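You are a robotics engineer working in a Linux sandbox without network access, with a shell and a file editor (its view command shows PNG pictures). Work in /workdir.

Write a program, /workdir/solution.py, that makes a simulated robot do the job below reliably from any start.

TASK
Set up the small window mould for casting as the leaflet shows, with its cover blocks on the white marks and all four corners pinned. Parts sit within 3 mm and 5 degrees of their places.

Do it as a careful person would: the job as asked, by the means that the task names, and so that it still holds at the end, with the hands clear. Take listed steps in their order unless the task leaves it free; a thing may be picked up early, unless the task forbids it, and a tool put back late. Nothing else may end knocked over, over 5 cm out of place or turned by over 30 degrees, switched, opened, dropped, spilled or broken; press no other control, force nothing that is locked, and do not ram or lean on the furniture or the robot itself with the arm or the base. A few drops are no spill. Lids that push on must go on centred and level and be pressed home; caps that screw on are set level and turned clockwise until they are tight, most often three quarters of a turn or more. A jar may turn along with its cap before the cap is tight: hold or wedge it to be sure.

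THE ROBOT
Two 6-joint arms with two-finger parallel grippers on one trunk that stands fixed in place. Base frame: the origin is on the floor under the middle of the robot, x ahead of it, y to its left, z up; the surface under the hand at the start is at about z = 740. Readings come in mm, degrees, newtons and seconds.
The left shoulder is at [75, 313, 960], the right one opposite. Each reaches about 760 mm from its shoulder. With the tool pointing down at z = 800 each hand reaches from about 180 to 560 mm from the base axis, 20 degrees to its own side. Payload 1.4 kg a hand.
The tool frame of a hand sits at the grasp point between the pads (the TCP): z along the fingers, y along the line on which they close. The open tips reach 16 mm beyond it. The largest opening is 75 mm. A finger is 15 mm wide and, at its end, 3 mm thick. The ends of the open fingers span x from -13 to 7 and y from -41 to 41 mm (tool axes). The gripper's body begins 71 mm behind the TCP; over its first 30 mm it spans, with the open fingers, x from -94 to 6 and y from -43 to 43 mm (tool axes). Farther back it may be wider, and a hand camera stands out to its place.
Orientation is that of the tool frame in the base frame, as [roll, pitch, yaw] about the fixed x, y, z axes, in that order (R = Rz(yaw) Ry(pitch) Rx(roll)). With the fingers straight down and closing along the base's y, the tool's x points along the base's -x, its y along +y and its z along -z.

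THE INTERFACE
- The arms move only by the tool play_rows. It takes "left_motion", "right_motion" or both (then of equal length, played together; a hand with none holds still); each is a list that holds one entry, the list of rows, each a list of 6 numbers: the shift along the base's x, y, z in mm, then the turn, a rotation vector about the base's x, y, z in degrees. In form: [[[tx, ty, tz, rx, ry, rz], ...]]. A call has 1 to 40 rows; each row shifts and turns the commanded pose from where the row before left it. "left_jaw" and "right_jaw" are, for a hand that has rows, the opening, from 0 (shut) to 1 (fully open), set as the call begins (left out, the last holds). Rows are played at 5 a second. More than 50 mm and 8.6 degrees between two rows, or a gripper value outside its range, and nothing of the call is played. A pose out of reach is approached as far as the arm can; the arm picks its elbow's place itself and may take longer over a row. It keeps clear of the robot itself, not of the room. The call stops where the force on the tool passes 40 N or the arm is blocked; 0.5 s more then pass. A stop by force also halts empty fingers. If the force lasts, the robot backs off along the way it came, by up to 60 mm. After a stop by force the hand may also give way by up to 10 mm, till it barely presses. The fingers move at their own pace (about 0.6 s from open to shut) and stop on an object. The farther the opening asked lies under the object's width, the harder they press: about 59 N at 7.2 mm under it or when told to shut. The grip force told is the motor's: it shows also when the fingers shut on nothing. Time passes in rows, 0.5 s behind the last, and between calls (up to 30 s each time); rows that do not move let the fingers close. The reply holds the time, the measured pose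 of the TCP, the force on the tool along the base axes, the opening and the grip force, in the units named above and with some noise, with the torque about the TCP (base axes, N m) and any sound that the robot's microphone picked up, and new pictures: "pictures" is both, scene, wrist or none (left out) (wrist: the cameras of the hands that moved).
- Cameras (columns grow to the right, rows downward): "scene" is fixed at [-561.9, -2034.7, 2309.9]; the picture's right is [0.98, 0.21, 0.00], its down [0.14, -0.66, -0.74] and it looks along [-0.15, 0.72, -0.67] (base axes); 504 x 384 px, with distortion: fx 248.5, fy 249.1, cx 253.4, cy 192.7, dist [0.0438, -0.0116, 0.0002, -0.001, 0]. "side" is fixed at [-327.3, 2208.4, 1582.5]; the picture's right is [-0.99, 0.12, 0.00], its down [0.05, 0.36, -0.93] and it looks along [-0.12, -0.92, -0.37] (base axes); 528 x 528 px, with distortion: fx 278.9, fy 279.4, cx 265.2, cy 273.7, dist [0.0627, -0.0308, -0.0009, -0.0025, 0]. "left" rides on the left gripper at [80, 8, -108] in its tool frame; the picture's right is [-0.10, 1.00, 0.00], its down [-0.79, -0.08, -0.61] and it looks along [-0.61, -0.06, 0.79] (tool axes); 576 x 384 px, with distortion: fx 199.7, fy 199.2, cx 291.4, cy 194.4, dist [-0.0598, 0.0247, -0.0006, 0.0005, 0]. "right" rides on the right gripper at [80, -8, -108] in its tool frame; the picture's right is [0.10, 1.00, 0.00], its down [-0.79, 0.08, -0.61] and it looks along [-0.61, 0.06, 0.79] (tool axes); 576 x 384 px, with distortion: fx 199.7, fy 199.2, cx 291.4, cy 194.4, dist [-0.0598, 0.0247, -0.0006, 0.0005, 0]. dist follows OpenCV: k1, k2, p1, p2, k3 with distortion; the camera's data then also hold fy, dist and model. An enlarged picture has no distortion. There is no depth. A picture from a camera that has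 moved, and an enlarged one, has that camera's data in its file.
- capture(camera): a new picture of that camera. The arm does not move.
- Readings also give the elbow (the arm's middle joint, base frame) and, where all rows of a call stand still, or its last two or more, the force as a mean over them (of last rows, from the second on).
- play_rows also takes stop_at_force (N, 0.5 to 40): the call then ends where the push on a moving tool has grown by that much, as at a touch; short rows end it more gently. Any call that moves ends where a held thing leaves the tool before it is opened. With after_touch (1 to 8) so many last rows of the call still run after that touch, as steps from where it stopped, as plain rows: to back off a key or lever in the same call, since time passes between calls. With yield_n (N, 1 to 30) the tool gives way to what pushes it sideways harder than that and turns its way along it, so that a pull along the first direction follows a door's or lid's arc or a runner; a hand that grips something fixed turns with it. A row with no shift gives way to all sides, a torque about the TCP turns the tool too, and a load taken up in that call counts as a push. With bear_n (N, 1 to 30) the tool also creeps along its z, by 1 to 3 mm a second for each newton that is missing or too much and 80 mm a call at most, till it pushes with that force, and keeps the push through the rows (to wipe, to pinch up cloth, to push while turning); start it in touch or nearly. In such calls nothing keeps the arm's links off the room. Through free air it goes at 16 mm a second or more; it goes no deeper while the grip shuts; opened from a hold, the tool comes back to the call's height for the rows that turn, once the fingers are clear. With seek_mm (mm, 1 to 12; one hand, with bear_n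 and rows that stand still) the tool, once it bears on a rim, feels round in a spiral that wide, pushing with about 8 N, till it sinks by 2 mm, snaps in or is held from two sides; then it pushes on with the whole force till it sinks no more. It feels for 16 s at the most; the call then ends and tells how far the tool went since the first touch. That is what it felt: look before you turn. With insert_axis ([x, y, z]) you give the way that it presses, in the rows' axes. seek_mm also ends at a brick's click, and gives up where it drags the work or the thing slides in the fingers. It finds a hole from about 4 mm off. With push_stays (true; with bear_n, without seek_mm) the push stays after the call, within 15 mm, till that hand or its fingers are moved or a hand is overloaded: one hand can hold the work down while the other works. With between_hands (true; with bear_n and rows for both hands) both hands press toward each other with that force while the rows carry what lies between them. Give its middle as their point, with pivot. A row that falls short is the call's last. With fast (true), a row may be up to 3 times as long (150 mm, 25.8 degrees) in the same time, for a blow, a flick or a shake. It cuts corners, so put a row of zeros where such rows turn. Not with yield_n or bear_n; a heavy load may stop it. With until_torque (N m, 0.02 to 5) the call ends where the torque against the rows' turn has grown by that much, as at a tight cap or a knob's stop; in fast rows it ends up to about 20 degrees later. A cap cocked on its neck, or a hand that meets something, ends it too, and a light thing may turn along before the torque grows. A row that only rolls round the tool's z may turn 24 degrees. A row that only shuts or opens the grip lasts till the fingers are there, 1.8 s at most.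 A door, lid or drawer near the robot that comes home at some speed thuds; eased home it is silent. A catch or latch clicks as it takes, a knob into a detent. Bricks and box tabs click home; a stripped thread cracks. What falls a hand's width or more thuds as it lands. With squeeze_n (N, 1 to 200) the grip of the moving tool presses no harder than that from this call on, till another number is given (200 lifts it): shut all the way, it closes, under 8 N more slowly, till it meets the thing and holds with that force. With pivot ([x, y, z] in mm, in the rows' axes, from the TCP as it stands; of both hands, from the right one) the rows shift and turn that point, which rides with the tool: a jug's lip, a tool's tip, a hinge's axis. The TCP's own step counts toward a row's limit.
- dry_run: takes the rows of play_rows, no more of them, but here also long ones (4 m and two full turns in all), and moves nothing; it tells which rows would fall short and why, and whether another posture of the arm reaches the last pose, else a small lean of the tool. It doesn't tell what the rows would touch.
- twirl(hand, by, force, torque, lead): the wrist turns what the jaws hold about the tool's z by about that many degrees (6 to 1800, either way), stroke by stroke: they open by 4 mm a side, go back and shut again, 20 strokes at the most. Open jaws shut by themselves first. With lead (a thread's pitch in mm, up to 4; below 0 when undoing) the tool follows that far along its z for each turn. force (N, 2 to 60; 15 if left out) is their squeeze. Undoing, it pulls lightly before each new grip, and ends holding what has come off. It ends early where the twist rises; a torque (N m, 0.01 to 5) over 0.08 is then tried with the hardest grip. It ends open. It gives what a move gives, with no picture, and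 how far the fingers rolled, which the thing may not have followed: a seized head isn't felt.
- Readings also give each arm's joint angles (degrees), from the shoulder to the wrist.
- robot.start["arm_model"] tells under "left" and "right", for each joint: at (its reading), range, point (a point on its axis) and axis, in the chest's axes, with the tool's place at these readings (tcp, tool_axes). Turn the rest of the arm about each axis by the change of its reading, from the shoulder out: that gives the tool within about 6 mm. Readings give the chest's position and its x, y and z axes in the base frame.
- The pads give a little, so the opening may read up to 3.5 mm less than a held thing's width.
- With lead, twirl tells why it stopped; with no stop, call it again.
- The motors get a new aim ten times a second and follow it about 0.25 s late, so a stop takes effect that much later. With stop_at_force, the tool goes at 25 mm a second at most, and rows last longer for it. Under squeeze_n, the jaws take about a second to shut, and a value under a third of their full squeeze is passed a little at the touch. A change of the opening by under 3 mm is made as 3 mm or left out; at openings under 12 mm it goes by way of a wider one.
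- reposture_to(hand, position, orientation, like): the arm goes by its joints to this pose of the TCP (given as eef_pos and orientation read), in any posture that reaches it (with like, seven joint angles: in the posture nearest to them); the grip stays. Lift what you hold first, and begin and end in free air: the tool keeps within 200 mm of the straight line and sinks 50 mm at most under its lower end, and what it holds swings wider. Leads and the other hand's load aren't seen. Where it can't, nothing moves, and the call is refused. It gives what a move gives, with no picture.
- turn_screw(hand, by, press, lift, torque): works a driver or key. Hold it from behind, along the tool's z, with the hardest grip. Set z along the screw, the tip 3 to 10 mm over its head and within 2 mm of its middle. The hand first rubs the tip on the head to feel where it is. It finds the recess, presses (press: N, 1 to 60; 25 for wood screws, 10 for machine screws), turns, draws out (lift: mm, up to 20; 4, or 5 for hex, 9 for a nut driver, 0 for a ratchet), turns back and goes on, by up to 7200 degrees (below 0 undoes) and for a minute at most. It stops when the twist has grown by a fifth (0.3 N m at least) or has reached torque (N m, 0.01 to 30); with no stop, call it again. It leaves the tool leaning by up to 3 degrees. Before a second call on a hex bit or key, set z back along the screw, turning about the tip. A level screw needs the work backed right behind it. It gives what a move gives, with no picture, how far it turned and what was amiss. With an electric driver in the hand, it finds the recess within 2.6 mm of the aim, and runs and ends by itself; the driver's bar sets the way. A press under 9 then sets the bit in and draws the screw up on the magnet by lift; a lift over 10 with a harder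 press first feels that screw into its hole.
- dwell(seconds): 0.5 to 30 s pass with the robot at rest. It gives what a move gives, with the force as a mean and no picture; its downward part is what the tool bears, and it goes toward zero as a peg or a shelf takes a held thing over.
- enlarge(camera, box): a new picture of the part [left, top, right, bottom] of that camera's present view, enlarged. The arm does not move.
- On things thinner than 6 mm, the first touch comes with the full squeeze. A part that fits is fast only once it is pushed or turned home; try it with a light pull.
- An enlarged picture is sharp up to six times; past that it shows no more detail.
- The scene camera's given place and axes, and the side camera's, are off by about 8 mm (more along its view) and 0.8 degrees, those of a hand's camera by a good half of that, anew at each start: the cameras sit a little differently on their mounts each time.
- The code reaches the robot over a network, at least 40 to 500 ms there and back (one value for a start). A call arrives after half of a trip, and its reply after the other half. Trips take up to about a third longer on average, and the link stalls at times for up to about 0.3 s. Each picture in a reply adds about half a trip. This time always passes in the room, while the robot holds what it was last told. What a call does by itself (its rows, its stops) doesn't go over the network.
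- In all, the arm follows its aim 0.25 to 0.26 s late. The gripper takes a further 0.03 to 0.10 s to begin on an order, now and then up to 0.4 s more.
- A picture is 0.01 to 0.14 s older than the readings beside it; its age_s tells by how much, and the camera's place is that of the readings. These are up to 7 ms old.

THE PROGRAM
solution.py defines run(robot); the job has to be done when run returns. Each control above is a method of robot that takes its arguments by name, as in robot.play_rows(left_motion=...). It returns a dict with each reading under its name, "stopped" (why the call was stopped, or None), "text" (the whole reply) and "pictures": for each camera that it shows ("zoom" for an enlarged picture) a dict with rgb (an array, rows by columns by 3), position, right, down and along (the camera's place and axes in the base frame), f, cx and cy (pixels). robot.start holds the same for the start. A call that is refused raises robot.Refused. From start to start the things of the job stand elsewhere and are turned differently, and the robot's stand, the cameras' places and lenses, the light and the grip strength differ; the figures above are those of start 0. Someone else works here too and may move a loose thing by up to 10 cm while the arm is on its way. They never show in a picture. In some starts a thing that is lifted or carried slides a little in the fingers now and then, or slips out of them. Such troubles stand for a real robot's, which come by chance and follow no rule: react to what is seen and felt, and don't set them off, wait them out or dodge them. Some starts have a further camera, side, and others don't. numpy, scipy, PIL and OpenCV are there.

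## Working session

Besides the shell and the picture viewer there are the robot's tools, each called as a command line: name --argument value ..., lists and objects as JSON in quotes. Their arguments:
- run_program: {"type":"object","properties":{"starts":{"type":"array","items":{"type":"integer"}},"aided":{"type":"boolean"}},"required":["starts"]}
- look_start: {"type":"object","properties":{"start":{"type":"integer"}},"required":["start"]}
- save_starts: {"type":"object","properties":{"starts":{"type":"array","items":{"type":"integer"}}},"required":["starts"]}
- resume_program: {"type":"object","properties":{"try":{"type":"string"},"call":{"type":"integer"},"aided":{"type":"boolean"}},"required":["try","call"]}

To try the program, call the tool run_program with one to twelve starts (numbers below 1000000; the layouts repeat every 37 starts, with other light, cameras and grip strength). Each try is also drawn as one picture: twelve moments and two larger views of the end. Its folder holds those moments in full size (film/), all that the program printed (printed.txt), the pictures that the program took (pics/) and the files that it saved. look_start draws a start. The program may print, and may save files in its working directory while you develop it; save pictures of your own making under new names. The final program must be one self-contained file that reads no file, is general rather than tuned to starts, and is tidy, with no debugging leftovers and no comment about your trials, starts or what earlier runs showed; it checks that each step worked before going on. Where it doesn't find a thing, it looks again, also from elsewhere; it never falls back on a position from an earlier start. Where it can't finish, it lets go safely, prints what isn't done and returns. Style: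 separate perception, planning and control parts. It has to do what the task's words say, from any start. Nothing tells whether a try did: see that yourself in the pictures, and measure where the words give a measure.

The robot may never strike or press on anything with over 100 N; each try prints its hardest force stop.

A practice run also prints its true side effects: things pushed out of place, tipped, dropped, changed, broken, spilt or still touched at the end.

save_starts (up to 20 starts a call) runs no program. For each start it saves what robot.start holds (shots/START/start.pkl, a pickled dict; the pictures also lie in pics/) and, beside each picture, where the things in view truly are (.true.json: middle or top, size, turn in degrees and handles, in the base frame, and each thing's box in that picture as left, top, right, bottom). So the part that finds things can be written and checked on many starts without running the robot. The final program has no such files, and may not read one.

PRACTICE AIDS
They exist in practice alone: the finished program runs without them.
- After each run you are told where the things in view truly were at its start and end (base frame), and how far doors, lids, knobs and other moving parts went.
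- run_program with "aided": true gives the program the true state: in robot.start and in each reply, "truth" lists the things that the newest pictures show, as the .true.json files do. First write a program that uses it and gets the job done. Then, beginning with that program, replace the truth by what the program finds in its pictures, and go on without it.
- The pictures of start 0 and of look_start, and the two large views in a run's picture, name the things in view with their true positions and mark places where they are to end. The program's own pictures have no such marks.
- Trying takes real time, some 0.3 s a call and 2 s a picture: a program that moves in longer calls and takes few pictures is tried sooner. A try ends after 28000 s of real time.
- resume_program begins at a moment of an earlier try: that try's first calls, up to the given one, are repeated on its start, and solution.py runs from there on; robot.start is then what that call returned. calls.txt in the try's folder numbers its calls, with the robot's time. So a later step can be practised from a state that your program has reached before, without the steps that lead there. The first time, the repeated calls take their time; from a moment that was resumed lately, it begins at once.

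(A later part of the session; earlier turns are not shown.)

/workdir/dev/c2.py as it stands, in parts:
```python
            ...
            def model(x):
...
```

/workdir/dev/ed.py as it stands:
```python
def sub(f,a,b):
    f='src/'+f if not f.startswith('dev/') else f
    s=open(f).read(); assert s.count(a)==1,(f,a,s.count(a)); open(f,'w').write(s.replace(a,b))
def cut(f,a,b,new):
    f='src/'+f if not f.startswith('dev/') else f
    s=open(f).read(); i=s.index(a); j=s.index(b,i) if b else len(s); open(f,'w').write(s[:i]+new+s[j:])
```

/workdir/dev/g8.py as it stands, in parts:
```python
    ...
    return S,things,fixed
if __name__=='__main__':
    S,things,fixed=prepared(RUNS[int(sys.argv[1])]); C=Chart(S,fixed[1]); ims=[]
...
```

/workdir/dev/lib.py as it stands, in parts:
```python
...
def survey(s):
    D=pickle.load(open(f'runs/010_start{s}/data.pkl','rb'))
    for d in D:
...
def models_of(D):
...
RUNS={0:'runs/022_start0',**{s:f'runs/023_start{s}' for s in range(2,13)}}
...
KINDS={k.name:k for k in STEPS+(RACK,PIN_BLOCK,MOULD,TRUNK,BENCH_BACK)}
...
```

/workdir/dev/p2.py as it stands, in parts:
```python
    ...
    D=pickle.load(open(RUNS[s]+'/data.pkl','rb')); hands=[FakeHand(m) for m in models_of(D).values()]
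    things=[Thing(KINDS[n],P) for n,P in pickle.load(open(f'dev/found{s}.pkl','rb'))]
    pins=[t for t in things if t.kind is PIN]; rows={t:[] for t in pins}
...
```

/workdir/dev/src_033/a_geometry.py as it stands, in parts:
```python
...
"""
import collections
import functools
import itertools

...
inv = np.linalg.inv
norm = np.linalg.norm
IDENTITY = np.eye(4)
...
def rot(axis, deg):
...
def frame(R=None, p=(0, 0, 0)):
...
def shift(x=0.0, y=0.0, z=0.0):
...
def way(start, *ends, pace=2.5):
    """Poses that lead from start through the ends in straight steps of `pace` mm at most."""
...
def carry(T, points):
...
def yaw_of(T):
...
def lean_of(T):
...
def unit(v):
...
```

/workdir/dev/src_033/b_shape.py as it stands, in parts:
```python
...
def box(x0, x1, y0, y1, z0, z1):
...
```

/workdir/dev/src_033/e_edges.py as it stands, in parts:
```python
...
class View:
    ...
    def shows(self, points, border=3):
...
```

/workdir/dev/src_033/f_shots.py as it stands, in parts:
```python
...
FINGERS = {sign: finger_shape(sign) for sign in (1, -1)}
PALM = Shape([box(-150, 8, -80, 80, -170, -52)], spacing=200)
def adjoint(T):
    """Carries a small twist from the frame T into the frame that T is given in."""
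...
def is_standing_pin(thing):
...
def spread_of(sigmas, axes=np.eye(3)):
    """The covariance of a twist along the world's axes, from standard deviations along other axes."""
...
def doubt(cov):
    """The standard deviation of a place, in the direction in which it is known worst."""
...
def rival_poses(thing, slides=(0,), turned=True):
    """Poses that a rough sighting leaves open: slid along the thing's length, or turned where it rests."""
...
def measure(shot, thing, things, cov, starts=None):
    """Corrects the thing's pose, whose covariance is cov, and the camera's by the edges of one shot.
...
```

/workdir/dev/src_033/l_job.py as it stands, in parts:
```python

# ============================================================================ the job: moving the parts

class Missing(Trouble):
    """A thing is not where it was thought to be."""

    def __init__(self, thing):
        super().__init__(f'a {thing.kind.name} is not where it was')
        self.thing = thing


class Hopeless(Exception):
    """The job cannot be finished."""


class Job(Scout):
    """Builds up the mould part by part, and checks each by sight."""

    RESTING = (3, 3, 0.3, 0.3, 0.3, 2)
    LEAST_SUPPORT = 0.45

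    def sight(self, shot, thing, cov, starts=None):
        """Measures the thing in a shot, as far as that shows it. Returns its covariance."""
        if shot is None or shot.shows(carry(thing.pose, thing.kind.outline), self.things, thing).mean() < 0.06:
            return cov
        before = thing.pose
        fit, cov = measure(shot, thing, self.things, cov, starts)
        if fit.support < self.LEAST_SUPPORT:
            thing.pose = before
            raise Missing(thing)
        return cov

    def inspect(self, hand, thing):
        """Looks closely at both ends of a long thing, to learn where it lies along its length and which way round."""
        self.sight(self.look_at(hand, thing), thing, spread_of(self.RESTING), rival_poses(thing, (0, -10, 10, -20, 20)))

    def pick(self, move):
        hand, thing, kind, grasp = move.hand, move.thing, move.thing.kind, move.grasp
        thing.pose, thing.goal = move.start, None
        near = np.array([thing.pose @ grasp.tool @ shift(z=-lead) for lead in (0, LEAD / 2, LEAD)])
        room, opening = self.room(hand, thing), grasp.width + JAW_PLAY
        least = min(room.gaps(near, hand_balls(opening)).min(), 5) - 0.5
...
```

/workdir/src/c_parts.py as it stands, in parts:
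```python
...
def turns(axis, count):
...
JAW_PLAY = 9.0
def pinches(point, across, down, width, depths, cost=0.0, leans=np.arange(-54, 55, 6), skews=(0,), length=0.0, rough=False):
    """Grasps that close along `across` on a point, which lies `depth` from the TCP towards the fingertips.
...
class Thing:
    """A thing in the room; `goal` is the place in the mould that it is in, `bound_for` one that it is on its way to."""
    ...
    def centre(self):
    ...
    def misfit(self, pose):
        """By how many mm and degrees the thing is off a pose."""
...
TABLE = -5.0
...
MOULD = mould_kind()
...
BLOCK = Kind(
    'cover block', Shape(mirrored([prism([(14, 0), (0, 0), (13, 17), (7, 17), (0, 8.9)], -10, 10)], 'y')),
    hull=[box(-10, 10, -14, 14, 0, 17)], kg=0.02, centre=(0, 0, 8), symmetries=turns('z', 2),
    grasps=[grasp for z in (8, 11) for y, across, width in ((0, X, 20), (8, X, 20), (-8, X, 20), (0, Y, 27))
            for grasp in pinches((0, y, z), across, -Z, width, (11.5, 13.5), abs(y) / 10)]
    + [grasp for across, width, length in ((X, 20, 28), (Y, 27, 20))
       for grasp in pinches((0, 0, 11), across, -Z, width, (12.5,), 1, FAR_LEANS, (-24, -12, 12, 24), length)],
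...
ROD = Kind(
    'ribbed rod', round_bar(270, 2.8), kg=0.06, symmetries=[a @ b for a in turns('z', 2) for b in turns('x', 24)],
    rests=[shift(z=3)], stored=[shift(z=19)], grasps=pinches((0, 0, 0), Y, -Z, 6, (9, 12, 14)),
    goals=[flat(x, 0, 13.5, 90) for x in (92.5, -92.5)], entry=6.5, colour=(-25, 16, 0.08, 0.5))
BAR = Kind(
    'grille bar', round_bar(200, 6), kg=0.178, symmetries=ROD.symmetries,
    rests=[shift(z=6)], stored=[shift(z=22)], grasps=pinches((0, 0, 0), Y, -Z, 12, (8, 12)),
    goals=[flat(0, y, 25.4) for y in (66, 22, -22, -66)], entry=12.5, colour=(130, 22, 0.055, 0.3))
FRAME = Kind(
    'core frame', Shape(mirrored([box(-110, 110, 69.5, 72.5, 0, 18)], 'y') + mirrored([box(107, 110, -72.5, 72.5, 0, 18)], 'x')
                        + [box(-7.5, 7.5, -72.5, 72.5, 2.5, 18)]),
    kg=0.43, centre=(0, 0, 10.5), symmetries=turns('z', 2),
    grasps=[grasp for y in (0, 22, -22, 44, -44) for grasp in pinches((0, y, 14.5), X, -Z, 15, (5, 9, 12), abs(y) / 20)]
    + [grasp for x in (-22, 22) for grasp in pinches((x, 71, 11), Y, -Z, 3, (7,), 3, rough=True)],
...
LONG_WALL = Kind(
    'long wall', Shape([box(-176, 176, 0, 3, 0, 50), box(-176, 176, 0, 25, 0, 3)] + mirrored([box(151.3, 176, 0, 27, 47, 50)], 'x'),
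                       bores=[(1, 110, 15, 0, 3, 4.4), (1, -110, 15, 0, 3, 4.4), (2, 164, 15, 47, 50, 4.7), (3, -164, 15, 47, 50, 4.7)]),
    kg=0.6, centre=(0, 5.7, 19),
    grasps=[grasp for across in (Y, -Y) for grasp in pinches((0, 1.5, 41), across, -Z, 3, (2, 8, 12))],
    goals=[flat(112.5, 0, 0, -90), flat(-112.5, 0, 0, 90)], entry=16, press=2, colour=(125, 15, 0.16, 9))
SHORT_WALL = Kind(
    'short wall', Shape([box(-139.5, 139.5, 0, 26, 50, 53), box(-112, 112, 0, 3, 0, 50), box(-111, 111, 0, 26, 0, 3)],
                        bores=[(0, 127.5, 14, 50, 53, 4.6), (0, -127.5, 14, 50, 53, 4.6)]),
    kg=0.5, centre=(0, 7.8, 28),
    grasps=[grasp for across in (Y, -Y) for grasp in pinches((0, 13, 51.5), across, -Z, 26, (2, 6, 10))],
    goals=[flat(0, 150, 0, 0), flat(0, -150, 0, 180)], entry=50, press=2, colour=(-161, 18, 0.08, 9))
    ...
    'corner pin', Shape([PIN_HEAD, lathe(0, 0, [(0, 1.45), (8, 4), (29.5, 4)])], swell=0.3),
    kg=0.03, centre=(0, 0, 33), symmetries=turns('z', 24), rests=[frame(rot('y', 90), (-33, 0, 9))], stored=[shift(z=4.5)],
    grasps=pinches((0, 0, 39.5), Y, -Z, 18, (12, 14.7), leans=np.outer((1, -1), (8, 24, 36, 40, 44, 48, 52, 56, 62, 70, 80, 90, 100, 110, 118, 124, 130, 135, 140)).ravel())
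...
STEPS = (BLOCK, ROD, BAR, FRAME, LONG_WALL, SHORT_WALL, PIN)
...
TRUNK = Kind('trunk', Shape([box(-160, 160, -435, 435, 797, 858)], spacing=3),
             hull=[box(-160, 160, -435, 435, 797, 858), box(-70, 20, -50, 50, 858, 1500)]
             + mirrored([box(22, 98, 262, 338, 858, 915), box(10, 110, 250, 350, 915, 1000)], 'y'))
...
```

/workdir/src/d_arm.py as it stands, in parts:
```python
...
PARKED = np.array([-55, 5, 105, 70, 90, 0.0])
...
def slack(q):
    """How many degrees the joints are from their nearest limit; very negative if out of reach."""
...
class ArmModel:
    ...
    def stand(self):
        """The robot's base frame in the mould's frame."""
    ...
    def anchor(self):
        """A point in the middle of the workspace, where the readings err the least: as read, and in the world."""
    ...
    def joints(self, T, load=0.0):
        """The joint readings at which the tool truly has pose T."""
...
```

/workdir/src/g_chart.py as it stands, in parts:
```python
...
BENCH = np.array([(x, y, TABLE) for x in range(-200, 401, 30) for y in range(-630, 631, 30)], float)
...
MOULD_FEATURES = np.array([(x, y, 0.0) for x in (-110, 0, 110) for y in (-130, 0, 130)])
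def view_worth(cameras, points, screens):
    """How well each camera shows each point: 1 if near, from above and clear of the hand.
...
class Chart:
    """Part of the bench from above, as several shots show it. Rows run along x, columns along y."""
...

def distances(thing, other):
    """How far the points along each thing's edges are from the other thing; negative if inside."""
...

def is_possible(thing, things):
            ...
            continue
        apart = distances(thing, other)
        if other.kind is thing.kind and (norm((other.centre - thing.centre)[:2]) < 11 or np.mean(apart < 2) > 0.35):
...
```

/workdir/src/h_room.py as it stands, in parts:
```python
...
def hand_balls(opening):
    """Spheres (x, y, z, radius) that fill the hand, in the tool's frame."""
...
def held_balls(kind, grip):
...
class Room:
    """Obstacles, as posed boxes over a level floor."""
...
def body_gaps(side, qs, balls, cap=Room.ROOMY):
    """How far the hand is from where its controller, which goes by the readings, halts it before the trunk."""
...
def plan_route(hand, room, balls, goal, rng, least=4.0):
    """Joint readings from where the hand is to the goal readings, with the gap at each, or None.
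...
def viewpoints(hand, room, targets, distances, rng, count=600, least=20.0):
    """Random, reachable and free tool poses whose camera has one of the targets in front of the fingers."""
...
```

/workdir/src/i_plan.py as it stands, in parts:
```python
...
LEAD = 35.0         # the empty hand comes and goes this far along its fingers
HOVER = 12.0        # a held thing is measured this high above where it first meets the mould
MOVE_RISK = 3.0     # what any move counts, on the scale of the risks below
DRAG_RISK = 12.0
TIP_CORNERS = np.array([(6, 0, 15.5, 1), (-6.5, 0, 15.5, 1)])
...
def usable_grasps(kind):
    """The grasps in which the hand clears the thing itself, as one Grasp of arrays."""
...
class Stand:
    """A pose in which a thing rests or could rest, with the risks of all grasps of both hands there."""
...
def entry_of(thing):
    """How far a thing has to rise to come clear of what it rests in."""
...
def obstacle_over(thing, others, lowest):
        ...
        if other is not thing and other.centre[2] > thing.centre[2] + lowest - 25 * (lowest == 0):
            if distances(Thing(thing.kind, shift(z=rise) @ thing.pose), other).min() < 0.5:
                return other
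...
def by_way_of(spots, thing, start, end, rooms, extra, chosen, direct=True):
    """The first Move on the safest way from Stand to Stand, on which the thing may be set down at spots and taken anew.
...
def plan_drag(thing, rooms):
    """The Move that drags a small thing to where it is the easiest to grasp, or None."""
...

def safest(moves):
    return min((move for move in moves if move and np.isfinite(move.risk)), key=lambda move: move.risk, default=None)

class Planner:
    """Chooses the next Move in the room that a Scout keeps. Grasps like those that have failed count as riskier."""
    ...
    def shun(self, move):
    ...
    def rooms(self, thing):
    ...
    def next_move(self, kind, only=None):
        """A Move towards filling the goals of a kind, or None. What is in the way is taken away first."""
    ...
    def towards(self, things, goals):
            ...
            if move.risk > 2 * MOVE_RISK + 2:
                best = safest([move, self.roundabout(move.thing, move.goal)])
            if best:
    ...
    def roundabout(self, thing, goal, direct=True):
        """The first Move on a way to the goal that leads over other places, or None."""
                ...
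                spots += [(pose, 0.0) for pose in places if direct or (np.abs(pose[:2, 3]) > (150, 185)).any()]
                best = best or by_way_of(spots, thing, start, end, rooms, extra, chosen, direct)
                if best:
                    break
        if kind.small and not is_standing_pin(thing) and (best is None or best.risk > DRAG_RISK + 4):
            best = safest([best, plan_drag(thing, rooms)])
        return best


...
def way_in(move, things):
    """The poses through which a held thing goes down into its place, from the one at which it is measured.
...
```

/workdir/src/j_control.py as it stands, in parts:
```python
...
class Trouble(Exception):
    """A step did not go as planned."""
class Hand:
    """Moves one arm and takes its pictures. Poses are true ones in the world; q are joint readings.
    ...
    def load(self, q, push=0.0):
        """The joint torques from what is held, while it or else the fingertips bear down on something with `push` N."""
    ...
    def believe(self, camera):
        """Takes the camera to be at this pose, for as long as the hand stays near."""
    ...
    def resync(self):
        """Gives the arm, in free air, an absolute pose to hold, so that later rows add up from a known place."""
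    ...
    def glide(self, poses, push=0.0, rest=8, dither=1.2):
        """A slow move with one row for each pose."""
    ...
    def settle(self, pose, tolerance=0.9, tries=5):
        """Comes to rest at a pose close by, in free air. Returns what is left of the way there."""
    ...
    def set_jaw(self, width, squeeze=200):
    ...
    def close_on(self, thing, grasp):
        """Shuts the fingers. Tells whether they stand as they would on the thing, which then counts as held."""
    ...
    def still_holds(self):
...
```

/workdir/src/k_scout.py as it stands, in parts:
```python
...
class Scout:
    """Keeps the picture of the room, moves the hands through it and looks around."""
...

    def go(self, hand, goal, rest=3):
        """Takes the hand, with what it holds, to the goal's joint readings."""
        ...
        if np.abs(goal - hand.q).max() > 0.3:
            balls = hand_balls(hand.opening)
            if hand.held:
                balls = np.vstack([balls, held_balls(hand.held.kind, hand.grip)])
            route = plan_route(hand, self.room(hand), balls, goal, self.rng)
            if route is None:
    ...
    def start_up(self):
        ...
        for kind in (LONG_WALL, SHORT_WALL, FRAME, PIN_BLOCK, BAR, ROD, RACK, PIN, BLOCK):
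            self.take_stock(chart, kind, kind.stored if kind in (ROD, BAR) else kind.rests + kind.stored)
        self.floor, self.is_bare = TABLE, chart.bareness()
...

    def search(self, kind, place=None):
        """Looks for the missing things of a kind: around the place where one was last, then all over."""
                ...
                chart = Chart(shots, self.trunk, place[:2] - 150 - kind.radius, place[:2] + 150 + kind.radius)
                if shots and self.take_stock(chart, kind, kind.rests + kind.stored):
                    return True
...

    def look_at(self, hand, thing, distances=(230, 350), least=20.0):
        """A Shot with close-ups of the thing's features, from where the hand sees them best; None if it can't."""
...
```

```bash
cd /workdir && cat > dev/ee.py <<'E'
from ed import *
sub('i_plan.py','''            if distances(Thing(thing.kind, shift(z=rise) @ thing.pose), other).min() < 0.5:''',
'''            if distances(Thing(thing.kind, shift(z=rise) @ thing.pose), other).min() < (5 if lowest == 0 and other.goal is None else 0.5):''')
sub('i_plan.py','''                best = best or by_way_of(''','''                best = by_way_of(''')
cut('k_scout.py','    def search(self','    def look_at(','''    def nearest_hands(self, place):
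        return sorted(self.hands, key=lambda hand: norm(place - hand.model.anchor()[1]))

    def search_near(self, last):
        """Looks for a thing around the place where it was last."""
        kind, place, shots = last.kind, last.centre, []
        near = norm(BENCH[:, :2] - place[:2], axis=1) < 110 + kind.radius
        for hand in self.nearest_hands(place) if near.any() else ():
            fresh = self.paint(hand, list(self.sweep(hand, BENCH[near], np.ones(near.sum()), 4, enough=1.0)))
            shots, known = shots + fresh, len(self.things)
            if fresh:
                self.take_stock(Chart(shots, self.trunk, place[:2] - 150 - kind.radius, place[:2] + 150 + kind.radius), kind, kind.rests + kind.stored)
            if len(self.things) > known:
                return

''')
cut('k_scout.py','    def look_at(','',
'''    def look_at(self, hand, thing, cov=None, distances=(230, 350), least=20.0):
        """A Shot with close-ups of the thing's features, from where the hand sees them best; None if it can't.

        Views across the direction in which the thing's place is known worst, by its covariance, are preferred.
        """
        other, room = self.other(hand), self.room(hand)
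        poses = viewpoints(hand, room, thing.centre[None], distances, self.rng, 1200, least)
        if other.held:
            side = np.sign(hand.model.anchor()[1][1] - other.model.anchor()[1][1])
            nearest = (side * carry(other.tool, [(0, 0, 0), (-44, 0, -166)])[:, 1]).max()
            poses = poses[side * poses[:, 1, 3] > nearest + 130]
        if not len(poses):
            return None
        poses = poses[:150]
        cameras, groups = poses @ hand.model.seat, [group[::len(group) // 4 + 1] for group in thing.features]
        screens = self.screens + [(shape, other.tool, 8) for shape in (PALM, *FINGERS.values())]
        near = [(t.kind.shape, t.pose, -0.5) for t in self.things if t is self.mould
                or (t is not thing and t.kind in (FRAME, LONG_WALL, SHORT_WALL) and distances_between(t, thing).min() < 30)]
        shown = np.array([view_worth(cameras, group, screens + near).mean(1) for group in groups])
        worth = shown.min(0) + shown.mean(0) + 0.5 * view_worth(cameras, MOULD_FEATURES, screens).mean(1)
        if cov is not None:
            worth *= 1.3 - (unit(cameras[:, :3, 3] - thing.centre) @ np.linalg.eigh(cov[:3, :3])[1][:, -1]) ** 2
        self.go(hand, hand.joints(poses[np.argmax(worth / (1 + np.abs(hand.joints(poses) - hand.q).max(1) / 600))]))
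        return self.look(hand, thing.features)
''')
sub('g_chart.py','def distances(thing','def distances_between(thing')
sub('g_chart.py','apart = distances(thing','apart = distances_between(thing')
sub('i_plan.py','if distances(Thing','if distances_between(Thing')
open('src/l_job.py','w').write('''

# ============================================================================ the job: moving the parts

class Missing(Trouble):
    """A thing is not where it was thought to be."""

    def __init__(self, thing):
        super().__init__(f'a {thing.kind.name} is not where it was')
        self.thing = thing


class Worker(Scout):
    """Carries out Moves, and measures by sight before, during and after each."""

    DRAG_PUSH = 3.0

    def sight(self, shot, thing, cov, starts=None):
        """Measures the thing in a shot, as far as that shows it. Returns its covariance."""
        if shot is None or shot.shows(carry(thing.pose, thing.kind.outline), self.things, thing).mean() < 0.06:
            return cov
        before = thing.pose
        fit, cov = measure(shot, thing, self.things, cov, starts)
        if fit.support < (0.35 if thing.kind.shape.endless else 0.45):
            thing.pose = before
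            raise Missing(thing)
        return cov

    def inspect(self, hand, thing):
        """Looks closely at both ends of a long thing, to learn where it lies along its length and which way round."""
        self.sight(self.look_at(hand, thing), thing, spread_of((3, 3, 0.3, 0.3, 0.3, 2)), rival_poses(thing, (0, -12, 12, -25, 25)))

    def widest_jaw(self, hand, thing, tool, width):
        """The widest useful opening with which the fingers come to and go from this pose."""
        room, near = self.room(hand, thing), np.array([tool @ shift(z=-lead) for lead in (0, LEAD / 2, LEAD)])
        gaps = {jaw: room.gaps(near, hand_balls(jaw)).min() for jaw in width + JAW_PLAY + np.array([0, 4, 9])}
        return max(jaw for jaw, gap in gaps.items() if gap > min(gaps[width + JAW_PLAY], 5) - 0.5)

    def approach(self, move, ready):
        """Takes the hand to the pose `ready`, measures the thing from there and returns the tool's pose on it."""
        hand, thing = move.hand, move.thing
        self.go(hand, hand.joints(ready))
        hand.settle(ready, tries=1)
        shot = self.look(hand, thing.features if thing.kind.small else ())
        sigmas = (3, 3, 0.3, 0.3, 0.3, 8) if thing.kind.small else (1, 3, 0.3, 0.3, 0.3, 1)
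        self.sight(shot, thing, spread_of(sigmas, rot('z', yaw_of(thing.pose))))
        hand.believe(shot.camera)
        return thing.pose @ move.grasp.tool

    def pick(self, move):
        hand, thing, grasp = move.hand, move.thing, move.grasp
        jaw = self.widest_jaw(hand, thing, move.start @ grasp.tool, grasp.width)
        hand.set_jaw(jaw)
        tool = self.approach(move, move.start @ grasp.tool @ shift(z=-LEAD))
        hand.settle(tool @ shift(z=-0.7 * LEAD), tolerance=1.5, tries=2)
        hand.glide(way(tool @ shift(z=-0.7 * LEAD), tool))
        rise = entry_of(thing) + HOVER
        if not hand.close_on(thing, grasp):
            self.let_go(hand, jaw)
            raise Missing(thing)
        lift = np.array([tool] * 3 + list(way(tool, shift(z=rise) @ tool)))
        hand.glide(lift, hand.weight * np.maximum(1 - np.arange(1, len(lift) + 1) / 4, 0), rest=4)

    def size_up(self, move, slack):
        """Measures how the thing sits in the fingers, with the other camera too if the hand's own is not enough.

        slack scales how far it may have slid.
        """
        hand, thing, other = move.hand, move.thing, self.other(move.hand)
        shot = self.look(hand, thing.features if thing.kind.small else ())
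        if thing.kind.shape.endless or move.goal is None:
            return
        A, camera_cov, shot.cov = adjoint(shift(*-thing.centre) @ shot.camera), shot.cov, np.zeros((6, 6))
        cov = slack ** 2 * spread_of((1.3, 0.6, 1.6, 1, 2, 1) if thing.kind.small else (4, 1, 3, 1.5, 4, 1.5), hand.tool[:3, :3])
        with contextlib.suppress(Missing):
            cov = self.sight(shot, thing, cov)
        cov = cov + A @ camera_cov @ A.T
        if doubt(cov) > 0.9 + 0.5 * thing.kind.small or slack > 1.5:
            with contextlib.suppress(Missing):
                shot = self.look_at(other, thing, cov, (300, 430), 70)
                self.sight(shot, thing, 1.5 * cov + spread_of([0.5 * slack] * 6), rival_poses(thing, (0, -8, 8), turned=False))
            self.park(other)
        hand.grip = inv(hand.tool) @ thing.pose

    def put(self, move):
        """Sets the held thing down. A part that has to be pressed home is let go only once it is seated."""
        hand, thing, kind = move.hand, move.thing, move.thing.kind
        poses, press = way_in(move, self.things), kind.press if move.goal is not None else min(kind.press, 1)
        self.go(hand, hand.joints(poses[0] @ inv(hand.grip)))
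        for attempt in range(4):
            hand.settle(poses[0] @ inv(hand.grip), tolerance=1.5, tries=2)
            self.size_up(move, 1 + 0.7 * attempt)
            tools = poses @ inv(hand.grip)
            hand.settle(tools[0], tries=3)
            if self.lower(hand, tools, press) or move.goal is None or (attempt and not press):
                break
            hand.glide(way(hand.tool, tools[0]), rest=4)
        else:
            raise Trouble(f'a {kind.name} does not go into its place')
        thing.pose = poses[-1]
        self.let_go(hand, self.widest_jaw(hand, thing, tools[-1], move.grasp.width))

    def lower(self, hand, tools, press):
        """Takes the held thing down through the tool poses. Tells whether it got there."""
        if not press:
            hand.glide(way(*tools[:-1], shift(z=1) @ tools[-1]), rest=3)
            bias = hand.bias
            seated = hand.settle(shift(z=1) @ tools[-1], tries=4)[2] > -2.5
            hand.bias = hand.bias if seated else bias
            return seated
        hand.glide(way(*tools, pace=2), rest=6)
        hand.glide(np.array([tools[-1]] * 6), np.linspace(0, hand.weight + press, 6))
        seated = hand.tools(hand.q, hand.weight + press)[2, 3] < tools[-1][2, 3] + 2.5
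        hand.glide(np.array([tools[-1]] * 4), np.linspace(hand.weight + press, hand.weight * seated, 4), rest=3)
        return seated

    def let_go(self, hand, jaw):
        hand.held = None
        hand.set_jaw(jaw)
        poses = way(hand.tool, hand.tool @ shift(z=-LEAD), pace=3.5)
        hand.glide(poses, rest=4, dither=np.linspace(0.3, 1.2, len(poses)))

    def drag(self, move):
        hand = move.hand
        hand.set_jaw(0, squeeze=10)
        tool = self.approach(move, shift(z=20) @ move.start @ move.grasp.tool)
        end = move.end @ inv(move.start) @ tool
        hand.settle(shift(z=8) @ tool, tolerance=1.2, tries=3)
        down, along, up = way(shift(z=8) @ tool, tool), way(tool, end), way(end, shift(z=20) @ end)
        pushes = np.r_[np.zeros(len(down)), np.linspace(0, 1, 6), np.ones(len(along)), np.linspace(1, 0, 4), np.zeros(len(up))]
        hand.glide(np.array([*down, *[tool] * 6, *along, *[end] * 4, *up]), self.DRAG_PUSH * pushes, rest=4)
        move.thing.pose = move.end
        hand.set_jaw(4)

    def check(self, hand, thing, rise, close_by=False, turned=False):
        """Measures a thing where it should rest; it may stand higher by about `rise`."""
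        cov = spread_of((2.5, 2.5, rise, 0.7, 0.7, 5) if thing.kind.small else (2.5, 2.5, rise, rise / 2, rise / 2, 0.7))
        if thing.kind.small and close_by:
            with contextlib.suppress(Missing):
                cov = self.sight(self.look(hand, thing.features), thing, cov, rival_poses(thing, turned=turned))
        for _ in range(2):
            if doubt(cov) > 0.9:
                cov = self.sight(self.look_at(hand, thing, cov), thing, cov, rival_poses(thing, turned=turned))

    def carry_out(self, move):
        thing = move.thing
        self.take_turn(move.hand)
        thing.pose, thing.goal = move.start, None
        if move.grasp.width == 0:
            self.drag(move)
            raise Missing(thing)
        self.pick(move)
        self.put(move)
        seat = move.entry and not thing.kind.shape.endless
        self.check(move.hand, thing, 1.5 if seat else 0.3, close_by=True, turned=move.grasp.rough and thing.kind.small)


class Job(Worker):
    """Builds up the mould in the leaflet's order, and sets right what goes wrong on the way."""

    def __init__(self, robot):
        super().__init__(robot)
        self.planner, self.move, self.lost, self.doubtful = Planner(self), None, [], []
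        self.setbacks = collections.Counter()

    def due_kind(self):
        return next((kind for kind in STEPS if self.open_goals(kind)), None)

    def lose(self, thing):
        if thing in self.things:
            self.things.remove(thing)
            self.lost.append(thing)

    def doubt_around(self, place, reach):
        """Notes the loosely seated parts that something at this place may have shifted."""
        self.doubtful += [t for t in self.things if t.goal is not None and not t.kind.press and t not in self.doubtful
                          and norm(carry(t.pose, t.kind.outline)[:, :2] - place[:2], axis=1).min() < reach]

    def judge(self, thing, goal, strict):
        """Books the thing as in its place if it is near enough, else as bound for it."""
        distance, angle = thing.misfit(goal)
        good = distance < (2.0 if strict else 2.7) and angle < (3.0 if strict else 4.2)
        thing.goal, thing.bound_for = goal if good else None, goal
        return good

    def back_off(self, hand):
        """Takes a hand that was stopped a little way into the open, and takes up its position anew."""
        balls, tool, room = self.balls(hand), hand.tool, self.room(hand)
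        ways = [way(tool, shift(*25 * heading) @ tool) for heading in (Z, -tool[:3, 2], unit(Z + X), unit(Z - X), unit(Z + Y), unit(Z - Y), X)]
        ways = [poses for poses in ways if slack(hand.joints(poses)).min() > 0.5]
        if ways:
            hand.glide(max(ways, key=lambda poses: room.gaps(poses, balls, cap=10).sum()), rest=3)
        hand.resync()

    def free_hands(self):
        """Brings both hands, empty, into free air. What a hand still holds goes back to where it came from."""
        for hand in self.hands:
            if hand.held and not hand.still_holds():
                self.lose(hand.held)
                self.doubt_around(hand.held.centre, hand.held.kind.radius + 60)
                hand.held = None
            if hand.adrift:
                self.doubt_around(hand.tool[:3, 3], 60)
                self.back_off(hand)
        for hand in (hand for hand in self.hands if hand.held):
            self.take_turn(hand)
            self.put(self.move._replace(end=self.move.start, entry=entry_of(Thing(hand.held.kind, self.move.start)), goal=None))

    def review(self):
        """Looks for what is lost, and again at what may have shifted."""
        while self.lost:
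            self.search_near(self.lost.pop())
        while self.doubtful:
            thing = self.doubtful.pop()
            if thing.goal is not None and thing in self.things:
                hand = self.nearest_hands(thing.centre)[0]
                self.take_turn(hand)
                self.check(hand, thing, 0.3)
                self.judge(thing, thing.goal, strict=False)

    def advance(self, kind):
        """Makes one move towards filling the goals of this kind."""
        if all(thing.goal is not None for thing in self.all_of(kind)):
            self.setbacks[kind] += 4
            self.take_stock(self.survey({}), kind, kind.rests + kind.stored)
            return
        move = self.planner.next_move(kind)
        if move and not move.thing.kind.small:
            self.take_turn(move.hand)
            self.inspect(move.hand, move.thing)
            move = self.planner.next_move(kind, move.thing)
        if move is None:
            self.setbacks[kind] += 4
            raise Trouble(f'no {kind.name} can be taken to its place')
        self.move = move
        self.carry_out(move)
        if move.goal is not None and not self.judge(move.thing, move.goal, strict=self.setbacks[kind] < 2):
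            raise Trouble(f'a {kind.name} is off its place')
        if move.thing.kind is ROD:
            self.doubt_around(move.thing.centre, 100)

    def work(self):
        """Goes on until all is done or one step has had too many setbacks."""
        for _ in range(120):
            self.setbacks[None] += 0
            try:
                self.free_hands()
                self.review()
                self.move = None
                if self.due_kind() is None:
                    return
                self.advance(self.due_kind())
            except Trouble as trouble:
                print(trouble)
                self.setbacks[self.due_kind()] += 1
                if isinstance(trouble, Missing):
                    self.lose(trouble.thing)
                elif self.move and self.move.grasp.width:
                    self.planner.shun(self.move)
            if self.setbacks[self.due_kind()] > MOST_SETBACKS:
                return

    def leave(self):
        """Lets go of what is still held, as low as it can be put, and takes the hands clear."""
        with contextlib.suppress(Trouble):
            self.free_hands()
        for hand in self.hands:
            with contextlib.suppress(Trouble):
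                if hand.held:
                    self.lower(hand, np.array([hand.tool, shift(z=TABLE - carry(hand.held.pose, hand.held.kind.outline)[:, 2].min()) @ hand.tool]), 1)
                    self.let_go(hand, hand.opening + 2 * JAW_PLAY)
        for hand in self.hands:
            with contextlib.suppress(Trouble):
                self.park(hand)


MOST_SETBACKS = 14


def finish(job):
    job.work()
    job.leave()
    for kind in STEPS:
        if job.open_goals(kind):
            print(f'Not done: {len(job.open_goals(kind))} of {len(kind.goals)} x {kind.name}')


def run(robot):
    job = Job(robot)
    job.start_up()
    finish(job)
''')
sub('l_job.py',"            self.setbacks[None] += 0\n","")
sub('a_geometry.py','import collections\n','import collections\nimport contextlib\n')
sub('k_scout.py','''            balls = hand_balls(hand.opening)
            if hand.held:
                balls = np.vstack([balls, held_balls(hand.held.kind, hand.grip)])
            route = plan_route(hand, self.room(hand), balls, goal, self.rng)''','''            route = plan_route(hand, self.room(hand), self.balls(hand), goal, self.rng)''')
sub('k_scout.py','''    def go(self''','''    def balls(self, hand):
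        balls = hand_balls(hand.opening)
        return np.vstack([balls, held_balls(hand.held.kind, hand.grip)]) if hand.held else balls

    def go(self''')
# rests and more grasps
sub('c_parts.py','''    hull=[box(-10, 10, -14, 14, 0, 17)], kg=0.02, centre=(0, 0, 8), symmetries=turns('z', 2),
''','''    hull=[box(-10, 10, -14, 14, 0, 17)], kg=0.02, centre=(0, 0, 8), symmetries=turns('z', 2),
    rests=[IDENTITY, frame(rot('y', 90), (0, 0, 10)), frame(rot('x', -93.4), (0, 0, 14)), frame(rot('x', 180), (0, 0, 17))],
''')
sub('c_parts.py','''    + [grasp for across, width, length in ((X, 20, 28), (Y, 27, 20))''','''    + [grasp for across, width in ((X, 20), (Y, 27))
       for grasp in pinches((0, 0, 8.5), across, Z, width, (12.5,), 0.5, np.arange(-120, 121, 6))]
    + [grasp for across, width, length in ((X, 20, 28), (Y, 27, 20))''')
sub('c_parts.py',"rests=[frame(rot('y', 90), (-33, 0, 9))], stored=[shift(z=4.5)],","\n    rests=[frame(rot('y', 90), (-33, 0, 9)), frame(rot('y', 180), (0, 0, 45.7))], stored=[shift(z=4.5)],")
sub('k_scout.py',"kind.stored if kind in (ROD, BAR) else kind.rests + kind.stored)","kind.stored if kind in (ROD, BAR) else kind.rests[:1] + kind.stored)")
sub('k_scout.py',"place[:2] + 150 + kind.radius), kind, kind.rests + kind.stored)","place[:2] + 150 + kind.radius), kind, kind.rests[:1] + kind.stored)")
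sub('l_job.py',"kind, kind.rests + kind.stored)","kind, kind.rests[:1] + kind.stored)")
E
PYTHONPATH=dev python dev/ee.py && sed -i 's/, $/,/' src/c_parts.py && cat > dev/p1.py <<'E'
import sys; sys.path.insert(0,'dev')
from lib import *
class FakeHand:
    STIFFNESS=Hand.STIFFNESS; held=None; q=PARKED
    def __init__(s,m): s.model=m; s.side=m.side
def fake(things,hands):
    J=Scout.__new__(Scout); J.things,J.hands,J.rng,J.floor,J.is_bare=things,hands,np.random.default_rng(0),TABLE,lambda f:np.ones(f.shape[:2]); return J
def simulate(things,hands,steps=None):
    J=fake(things,hands); P=Planner(J); out=[]
    for k in STEPS:
        if str(STEPS.index(k)) not in (steps or os.environ.get('K','0123456')):
            for t,g in zip(J.all_of(k),k.goals): t.pose=g; t.goal=g
            continue
        line=k.name.split()[0][:5]+':'; t0=time.time()
        for _ in range(14):
            loose=[t for t in J.all_of(k) if t.goal is None]
            if not J.open_goals(k) or not loose: break
            m=P.next_move(k)
            if m is None:
                line+=' FAIL['+' '.join('%.0f,%.0f:%.1f'%(*t.centre[:2],Stand(P.rooms(t),k,t.pose,entry_of(t)).risks.min()) for t in loose)+']'
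                for t,g in zip(loose,J.open_goals(k)): t.pose=g; t.goal=g
                break
            lean=lambda T:180-lean_of(T@m.grasp.tool)
            line+=f' {m.hand.side[0]}{m.risk:.1f}({lean(m.start):.0f},{lean(m.end):.0f})'+('DRAG' if not m.grasp.width else '*' if m.grasp.rough else '')+('' if m.thing.kind is k else m.thing.kind.name)+('' if m.goal is not None else '>%.0f,%.0f'%tuple(m.end[:2,3]))
            m.thing.pose=m.end; m.thing.goal=m.goal
        out.append(line+(f' {time.time()-t0:.0f}s' if time.time()-t0>5 else ''))
    return out
def scene(s):
    D=pickle.load(open(RUNS[s]+'/data.pkl','rb'))
    return [Thing(KINDS[n],P) for n,P in pickle.load(open(f'dev/found{s}.pkl','rb'))],[FakeHand(m) for m in models_of(D).values()]
if __name__=='__main__':
  for s in map(int,sys.argv[1:]): print(s,' | '.join(simulate(*scene(s))),flush=True)
E
export OMP_NUM_THREADS=1; (python dev/p1.py 0 2 3 > /tmp/a.txt 2>&1 & python dev/p1.py 5 11 > /tmp/b.txt 2>&1; wait); cat /tmp/a.txt /tmp/b.txt
```

```text
0 cover: r9.7(0,0)>-27,-13 l4.3(0,0) r13.8(0,0)DRAG>21,-580 r13.8(0,0)DRAG>-2,-599 r13.8(0,0)DRAG>4,-570 r13.8(0,0)DRAG>-2,-599 r13.8(0,0)DRAG>4,-570 r13.8(0,0)DRAG>-2,-599 r13.8(0,0)DRAG>4,-570 r13.8(0,0)DRAG>-2,-599 r13.8(0,0)DRAG>4,-570 r13.8(0,0)DRAG>-2,-599 r13.8(0,0)DRAG>4,-570 r13.8(0,0)DRAG>-2,-599 55s | ribbe: l4.6(30,15) r4.5(6,6) | grill: l3.9(0,0) l3.9(0,0) r3.9(0,15) r3.9(0,15) | core: l4.3(24,24) | long: l5.2(12,12) l3.3(6,6) | short: l3.8(18,18) l3.2(0,0) | corne: l5.7(50,40) l6.0(38,52) l11.5(10,10)>14,196 l5.5(42,48) l12.3(40,40)>186,-65 r5.5(38,52) 14s
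2 cover: r12.1(0,0)>-9,-17 l6.8(0,0) l6.6(36,36) r5.5(6,6) r4.4(6,6) 6s | ribbe: r4.4(0,0) | grill: l3.9(0,0) r3.9(0,15) r3.9(0,15) r3.9(0,0) | core: l4.1(18,18) | long: l8.4(6,6)>194,-26 l3.6(12,12) l3.3(6,6) | short: l8.0(6,6)>163,-26 l3.3(0,0) l3.2(0,0) | corne: l11.8(0,0)>226,31 l5.9(38,52) l11.5(10,10)>36,185 l5.5(42,48) l12.2(25,25)>73,-181 r5.5(42,48) l11.9(30,0)>-68,-178 r5.5(46,44) 20s
3 cover: r7.4(36,36) r4.9(18,18) r4.8(24,24) r5.3(24,24) | ribbe: r4.8(28,24) r4.4(0,15) | grill: r3.9(0,15) r3.9(16,6) r3.9(0,0) r3.9(0,0) | core: l8.1(42,42) 6s | long: l3.7(36,36) l3.3(6,6) | short: l8.0(0,0)>-194,-102 r3.2(0,0) l3.2(0,0) | corne: l12.1(34,34)>-60,188 l5.5(42,48) l14.9(40,40)DRAG>180,191 l12.2(28,28)>40,247 l5.6(34,56) l14.1(20,20)DRAG>146,274 l5.5(46,44) l15.7(50,50)DRAG>290,238 l12.4(30,0)>36,185 l5.5(42,48) 21s
5 cover: r9.8(6,6)>-6,-23 l4.3(0,0) r11.2(18,18)>-7,14 l5.5(6,6) r11.5(24,24)>-6,-26 r5.7(12,12) r15.8(63,63)DRAG>303,-231 r11.0(48,48)>9,-7 l4.5(6,6) 18s | ribbe: l5.1(35,23) r4.4(0,15) | grill: l3.9(15,0) r4.0(0,30) r3.9(6,16) r3.9(0,15) | core: l4.6(36,36) | long: l8.2(18,18)>172,23 l3.5(6,6) l3.3(6,6) | short: l8.3(12,12)>173,93 l3.5(6,6) l3.2(0,0) | corne: l11.3(0,0)>-42,186 l5.5(42,48) l11.9(28,28)>-59,181 l5.5(42,48) l6.2(38,52) l7.4(28,62) 13s
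11 cover: r9.7(6,6)>-9,-17 l4.3(0,0) r5.5(6,6) r10.8(42,42)>-7,14 l4.5(12,12) r15.5(50,50)DRAG>263,-232 r11.2(42,42)>-6,-26 r4.9(12,12) 11s | ribbe: l5.1(45,0) r4.4(0,15) | grill: r3.9(12,19) r3.9(6,16) r3.9(0,15) r3.9(6,6) | core: l4.5(36,36) | long: l8.2(18,18)>-4,-221 r3.3(6,6) l3.3(6,6) | short: l8.4(0,0)>129,342 l3.3(12,12) l3.2(0,0) | corne: l11.6(10,10)>-4,223 l5.5(42,48) l11.5(10,10)>-68,-178 r5.5(46,44) l6.3(40,52) l9.2(40,62) 17s
```

```bash
cd /workdir && cat > dev/ee.py <<'E'
from ed import *
sub('i_plan.py','''        if kind.small and not is_standing_pin(thing) and (best is None or best.risk > DRAG_RISK + 4):
            best = safest([best, plan_drag(thing, rooms)])
        return best
''','''        awkward = (start.risks + extra + usable_grasps(kind).cost).min() if best else np.inf
        drag = kind.small and not is_standing_pin(thing) and awkward > DRAG_RISK + 2 and plan_drag(thing, rooms)
        return drag if drag and drag.risk < awkward else best
''')
sub('i_plan.py','DRAG_RISK = 12.0','DRAG_RISK = 4.0')
sub('i_plan.py','''                best = safest([move, self.roundabout(move.thing, move.goal)])''','''                best = self.roundabout(move.thing, move.goal)''')
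cut('i_plan.py','def safest(','class Planner','')
E
PYTHONPATH=dev python dev/ee.py; export OMP_NUM_THREADS=1; (K=06 python dev/p1.py 0 3 4 6 > /tmp/a.txt 2>&1 & K=06 python dev/p1.py 5 7 8 9 > /tmp/b.txt 2>&1; wait); cat /tmp/a.txt /tmp/b.txt
```

```text
0 cover: r9.7(0,0)>-27,-13 l4.3(0,0) r5.8(0,0)DRAG>21,-580 r5.8(0,0)DRAG>-2,-599 r5.8(0,0)DRAG>4,-570 r5.8(0,0)DRAG>-2,-599 r5.8(0,0)DRAG>4,-570 r5.8(0,0)DRAG>-2,-599 r5.8(0,0)DRAG>4,-570 r5.8(0,0)DRAG>-2,-599 r5.8(0,0)DRAG>4,-570 r5.8(0,0)DRAG>-2,-599 r5.8(0,0)DRAG>4,-570 r5.8(0,0)DRAG>-2,-599 56s | corne: l5.7(50,40) l6.0(38,52) l11.5(10,10)>14,196 l5.5(42,48) l12.3(40,40)>186,-65 r5.5(38,52) 14s
3 cover: r7.4(36,36) r4.9(18,18) r4.8(24,24) r5.3(24,24) | corne: l12.0(34,34)>-28,179 l5.5(42,48) l6.9(40,40)DRAG>180,191 l12.1(28,28)>24,245 l5.5(42,48) l6.1(20,20)DRAG>146,274 l5.5(46,44) l7.7(50,50)DRAG>290,238 l12.4(30,0)>-187,106 r5.5(46,44) 21s
4 cover: r9.7(0,0)>-27,-13 l4.3(0,0) r10.4(6,6)>-29,-24 l4.9(18,18) r4.7(24,24) r10.3(18,18)>3,-22 l4.7(18,18) 11s | corne: l7.5(44,56) l5.5(50,40) l12.3(31,10)>20,186 l5.5(42,48) l6.8(40,40)DRAG>292,154 l6.2(31,62) 12s
6 cover: r6.7(0,0) r5.6(6,6) r4.7(18,18) r6.8(36,36) | corne: l5.7(42,48) l11.8(18,10)>9,213 l5.5(42,48) l12.7(40,40)>173,-51 r6.0(37,56) l12.1(0,0)>-3,210 l5.5(42,48) 21s
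5 cover: r9.8(6,6)>-6,-23 l4.3(0,0) r11.2(18,18)>-7,14 l5.5(6,6) r11.5(24,24)>-6,-26 r5.7(12,12) r7.8(63,63)DRAG>303,-231 r11.0(48,48)>9,-7 l4.5(6,6) 17s | corne: l11.3(0,0)>36,185 l5.5(42,48) l12.5(25,20)>129,178 l6.0(37,56) l6.2(38,52) l7.4(28,62) 12s
7 cover: r9.7(0,0)>-9,-17 l4.3(0,0) r12.1(0,0)>-7,14 l6.8(0,0) r5.5(6,6) r4.3(6,6) 9s | corne: l5.7(50,40) l5.5(50,40) l5.5(46,44) l5.7(38,52)
8 cover: r5.7(30,30) r5.5(6,6) r5.5(6,6) r6.3(30,30) | corne: l5.5(42,48) l5.9(37,56) l11.5(10,10)>9,213 l5.5(42,48) l16.4(48,40)>-93,289 r6.8(34,56) 19s
9 cover: r5.7(30,30) r5.5(6,6) r10.9(24,24)>-9,-17 r5.2(6,6) r6.0(30,30) 7s | corne: l11.9(20,20)>-57,224 l5.6(34,56) l11.7(20,20)>-60,188 l5.5(42,48) l12.0(18,10)>20,186 l5.5(42,48) l12.8(15,0)>36,185 l5.5(42,48) 28s
```

```bash
cd /workdir && cat > /tmp/v.py <<'E'
import sys; sys.path.insert(0,'dev')
from p1 import *
things,hands=scene(0); J=fake(things,hands); P=Planner(J)
print(hands[0].model.stand[:3,3])
for t in J.all_of(BLOCK): print(t.centre,Stand(P.rooms(t),BLOCK,t.pose,6).risks.min(1))
for g in BLOCK.goals: print(g[:2,3],(Stand(P.rooms(t),BLOCK,g,0,g).risks+usable_grasps(BLOCK).cost).min(1))
t=min(J.all_of(BLOCK),key=lambda t:t.centre[1])
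for g in BLOCK.goals:
    t0=time.time(); m=P.roundabout(t,g); print(m.risk,m.grasp.width,m.end[:2,3],time.time()-t0)
E
python /tmp/v.py
```

```text
[-292.01 -154.97 -749.75]
[ 138.69 -536.9     3.  ] [ inf 0.02]
[ 137.39 -282.93    3.  ] [0.17 0.02]
[  44.45 -560.71    3.  ] [ inf 0.02]
[ 172.33 -341.49    3.  ] [0.4  0.02]
[ 92.5 100. ] [1.24  inf]
[  92.5 -100. ] [1.24 1.29]
[ -92.5 -100. ] [3.71 2.44]
[-92.5 100. ] [inf inf]
9.70317277520035 20 [-27.43 -13.12] 3.323484182357788
4.349639712011019 20 [  92.5 -100. ] 2.6789944171905518
5.47257220982601 20 [ -92.5 -100. ] 1.7749669551849365
5.765523432248586 0 [  21.47 -579.99] 3.2876088619232178
```

```bash
cd /workdir && cat > /tmp/v.py <<'E'
import sys; sys.path.insert(0,'dev')
from p1 import *
things,hands=scene(0); J=fake(things,hands); P=Planner(J)
print(J.things[1].kind.name,J.things[1].pose[:3,3],hands[0].model.x[:12],hands[1].model.x[:12])
t=J.all_of(BLOCK)[0]; G=usable_grasps(BLOCK); g=BLOCK.goals[3]
for h,room in P.rooms(t).items():
    tools=(g@BLOCK.symmetries[:,None]@G.tool).reshape(-1,4,4); W=np.tile(G.width,2); R=np.tile(G.rough,2)
    rows=[]
    for T,w,r in zip(tools,W,R):
        if T[2,2]>-.35 or r: continue
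        Ps=np.array([T,T@shift(z=-LEAD),shift(z=12)@T]); qs=h.model.joints(Ps); s=slack(qs)
        if s.min()>-3: rows.append((min(s.min(),room.gaps(Ps,hand_balls(w+9),floor=False).min(),body_gaps(h.side,qs,hand_balls(w+9)).min()),w,round(180-lean_of(T)),s,room.gaps(Ps,hand_balls(w+9),floor=False),body_gaps(h.side,qs,hand_balls(w+9)),qs[0]))
    for r in sorted(rows,key=lambda r:-r[0])[:5]: print(h.side,*r[1:])
L=pickle.load(open('dev/layouts.pkl','rb')); print(type(L),list(L[0].keys()) if isinstance(L[0],dict) else L[0][:1])
E
python /tmp/v.py
```

```text
trunk [-330. -150. -745.] [ 10.82 -56.25  -4.64  -0.08  -1.08   8.46  -0.03   0.91   0.31   4.24  -2.12  -8.24] [ 85.18 -51.37  -2.01   0.24  -0.63   8.24   0.03   0.36   0.87   1.34   0.96   6.51]
left 20 6 [26.33 29.78 27.09] [-0.52 16.33  5.65] [ 8.74 11.54  8.99] [ 13.26  14.8  145.67  21.63  90.72  20.84]
left 20 6 [26.49 30.01 27.28] [-0.73 17.29  6.45] [10.72 11.79  8.68] [ 13.24  14.36 145.51  22.23  90.73  20.83]
left 20 6 [26.32 29.73 27.07] [-0.93 15.7   4.76] [ 7.73 11.73  9.49] [ 13.24  15.08 145.68  21.35  90.73  20.83]
left 20 0 [22.69 25.81 23.61] [-2.4  16.69  3.28] [3.24 2.64 6.71] [ 13.88   9.88 149.31  16.98  92.04  21.53]
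left 20 6 [26.16 29.51 26.89] [-2.49 14.57  3.05] [ 5.75 11.47  9.96] [ 13.26  15.53 145.84  20.75  90.72  20.84]
right 27 42 [56.35 63.94 56.14] [-5.  -2.  -4.4] [ 9.94 13.79 11.33] [ 70.02  54.92  81.35   0.71  75.4  -21.24]
right 27 42 [56.82 64.33 56.6 ] [-5.  -1.4 -4.4] [10.39 14.03 11.68] [ 69.96  54.49  81.82   0.68  75.36 -21.28]
right 27 36 [46.72 53.85 46.34] [-5.  -1.4 -4.4] [10.33 15.55 12.34] [ 70.67  58.02  71.72  13.08  77.36 -22.  ]
right 27 36 [47.17 54.21 46.78] [-5.   -0.5  -3.98] [10.39 15.57 12.88] [ 70.63  57.59  72.17  13.07  77.34 -22.04]
right 27 42 [56.31 63.84 56.07] [-5.   -1.39 -3.87] [10.39 14.32 12.1 ] [ 70.01  54.54  81.31   1.13  75.4  -21.24]
<class 'dict'> ((330, 150),)
```

```bash
cd /workdir && cat > /tmp/v.py <<'E'
import sys; sys.path.insert(0,'dev')
from p1 import *
things,hands=scene(0); J=fake(things,hands); P=Planner(J)
G=usable_grasps(BLOCK); g=BLOCK.goals[3]; h=hands[0]
RM=Room([(np.eye(4),MOULD.boxes)]); RT=Room([(things[1].pose,TRUNK.boxes)])
tools=(g@BLOCK.symmetries[:,None]@G.tool).reshape(-1,4,4); W=np.tile(G.width,2); R=np.tile(G.rough,2)
rows=[]
for T,w,r in zip(tools,W,R):
    if T[2,2]>-.35 or r: continue
    Ps=np.array([T,T@shift(z=-LEAD),shift(z=12)@T]); qs=h.model.joints(Ps); s=slack(qs); b=hand_balls(w+9)
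    if s.min()>-12: rows.append((w,round(180-lean_of(T)),T[:3,2].round(1),(T[:3,3]-g[:3,3]).round(),s.min().round(),RM.gaps(Ps,b,floor=False).min().round(1),RT.gaps(Ps,b).min().round(1),body_gaps(h.side,qs,b).min().round(1),qs[0].round()))
for r in sorted(rows,key=lambda r:-min(r[4:8]))[:14]: print(*r)
L=pickle.load(open('dev/layouts.pkl','rb')); print(collections.Counter(v[0] for v in L.values())); print([s for s,v in L.items() if v[0] and v[0][0]<340])
E
python /tmp/v.py
```

```text
20 6 [-0.1  0.  -1. ] [-7.  0. 22.] 26.0 -0.5 11.4 8.7 [ 13.  15. 146.  22.  91.  21.]
20 6 [-0.1  0.  -1. ] [-7.  0. 24.] 26.0 -0.7 13.4 8.7 [ 13.  14. 146.  22.  91.  21.]
20 6 [-0.1  0.  -1. ] [-7.  0. 21.] 26.0 -0.9 10.4 7.7 [ 13.  15. 146.  21.  91.  21.]
20 0 [ 0.  0. -1.] [-0.  0. 24.] 23.0 -2.4 14.0 2.6 [ 14.  10. 149.  17.  92.  22.]
20 6 [-0.1  0.  -1. ] [-7.  0. 19.] 26.0 -2.5 8.4 5.7 [ 13.  16. 146.  21.  91.  21.]
20 12 [-0.2  0.  -1. ] [-6.  0. 24.] 32.0 -2.7 12.8 16.8 [ 12.  20. 140.  28.  90.  20.]
20 6 [-0.1  0.  -1. ] [ 1.  0. 19.] 28.0 -3.1 8.4 5.7 [ 13.  17. 144.  21.  91.  20.]
20 6 [-0.1  0.  -1. ] [ 1.  0. 22.] 28.0 -3.1 11.4 8.7 [ 13.  16. 144.  22.  91.  20.]
20 24 [-0.4  0.  -0.9] [ 5.  0. 24.] 37.0 -3.1 11.7 25.0 [ 11.  33. 126.  41.  88.  17.]
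20 12 [-0.2  0.  -1. ] [-6.  0. 22.] 32.0 -3.1 10.8 14.8 [ 12.  21. 140.  27.  90.  20.]
20 6 [-0.1  0.  -1. ] [ 1.  0. 21.] 28.0 -3.3 10.4 7.7 [ 13.  16. 144.  22.  91.  20.]
20 24 [-0.4  0.  -0.9] [ 5.  0. 21.] 38.0 -3.3 8.7 25.0 [ 11.  34. 127.  40.  88.  17.]
20 6 [-0.1  0.  -1. ] [ 1.  0. 24.] 28.0 -3.3 13.4 10.7 [ 13.  16. 144.  23.  91.  20.]
20 18 [-0.3  0.  -1. ] [11.  0. 22.] 42.0 -3.4 10.3 25.0 [ 11.  29. 130.  35.  89.  18.]Traceback (most recent call last):
  File "/tmp/v.py", line 13, in <module>
    L=pickle.load(open('dev/layouts.pkl','rb')); print(collections.Counter(v[0] for v in L.values())); print([s for s,v in L.items() if v[0] and v[0][0]<340])
                                                       ~~~~~~~~~~~~~~~~~~~^^^^^^^^^^^^^^^^^^^^^^^^^^
    self.update(iterable, **kwds)
    ~~~~~~~~~~~^^^^^^^^^^^^^^^^^^
    _count_elements(self, iterable)
    ~~~~~~~~~~~~~~~^^^^^^^^^^^^^^^^
TypeError: unhashable type: 'list'
```

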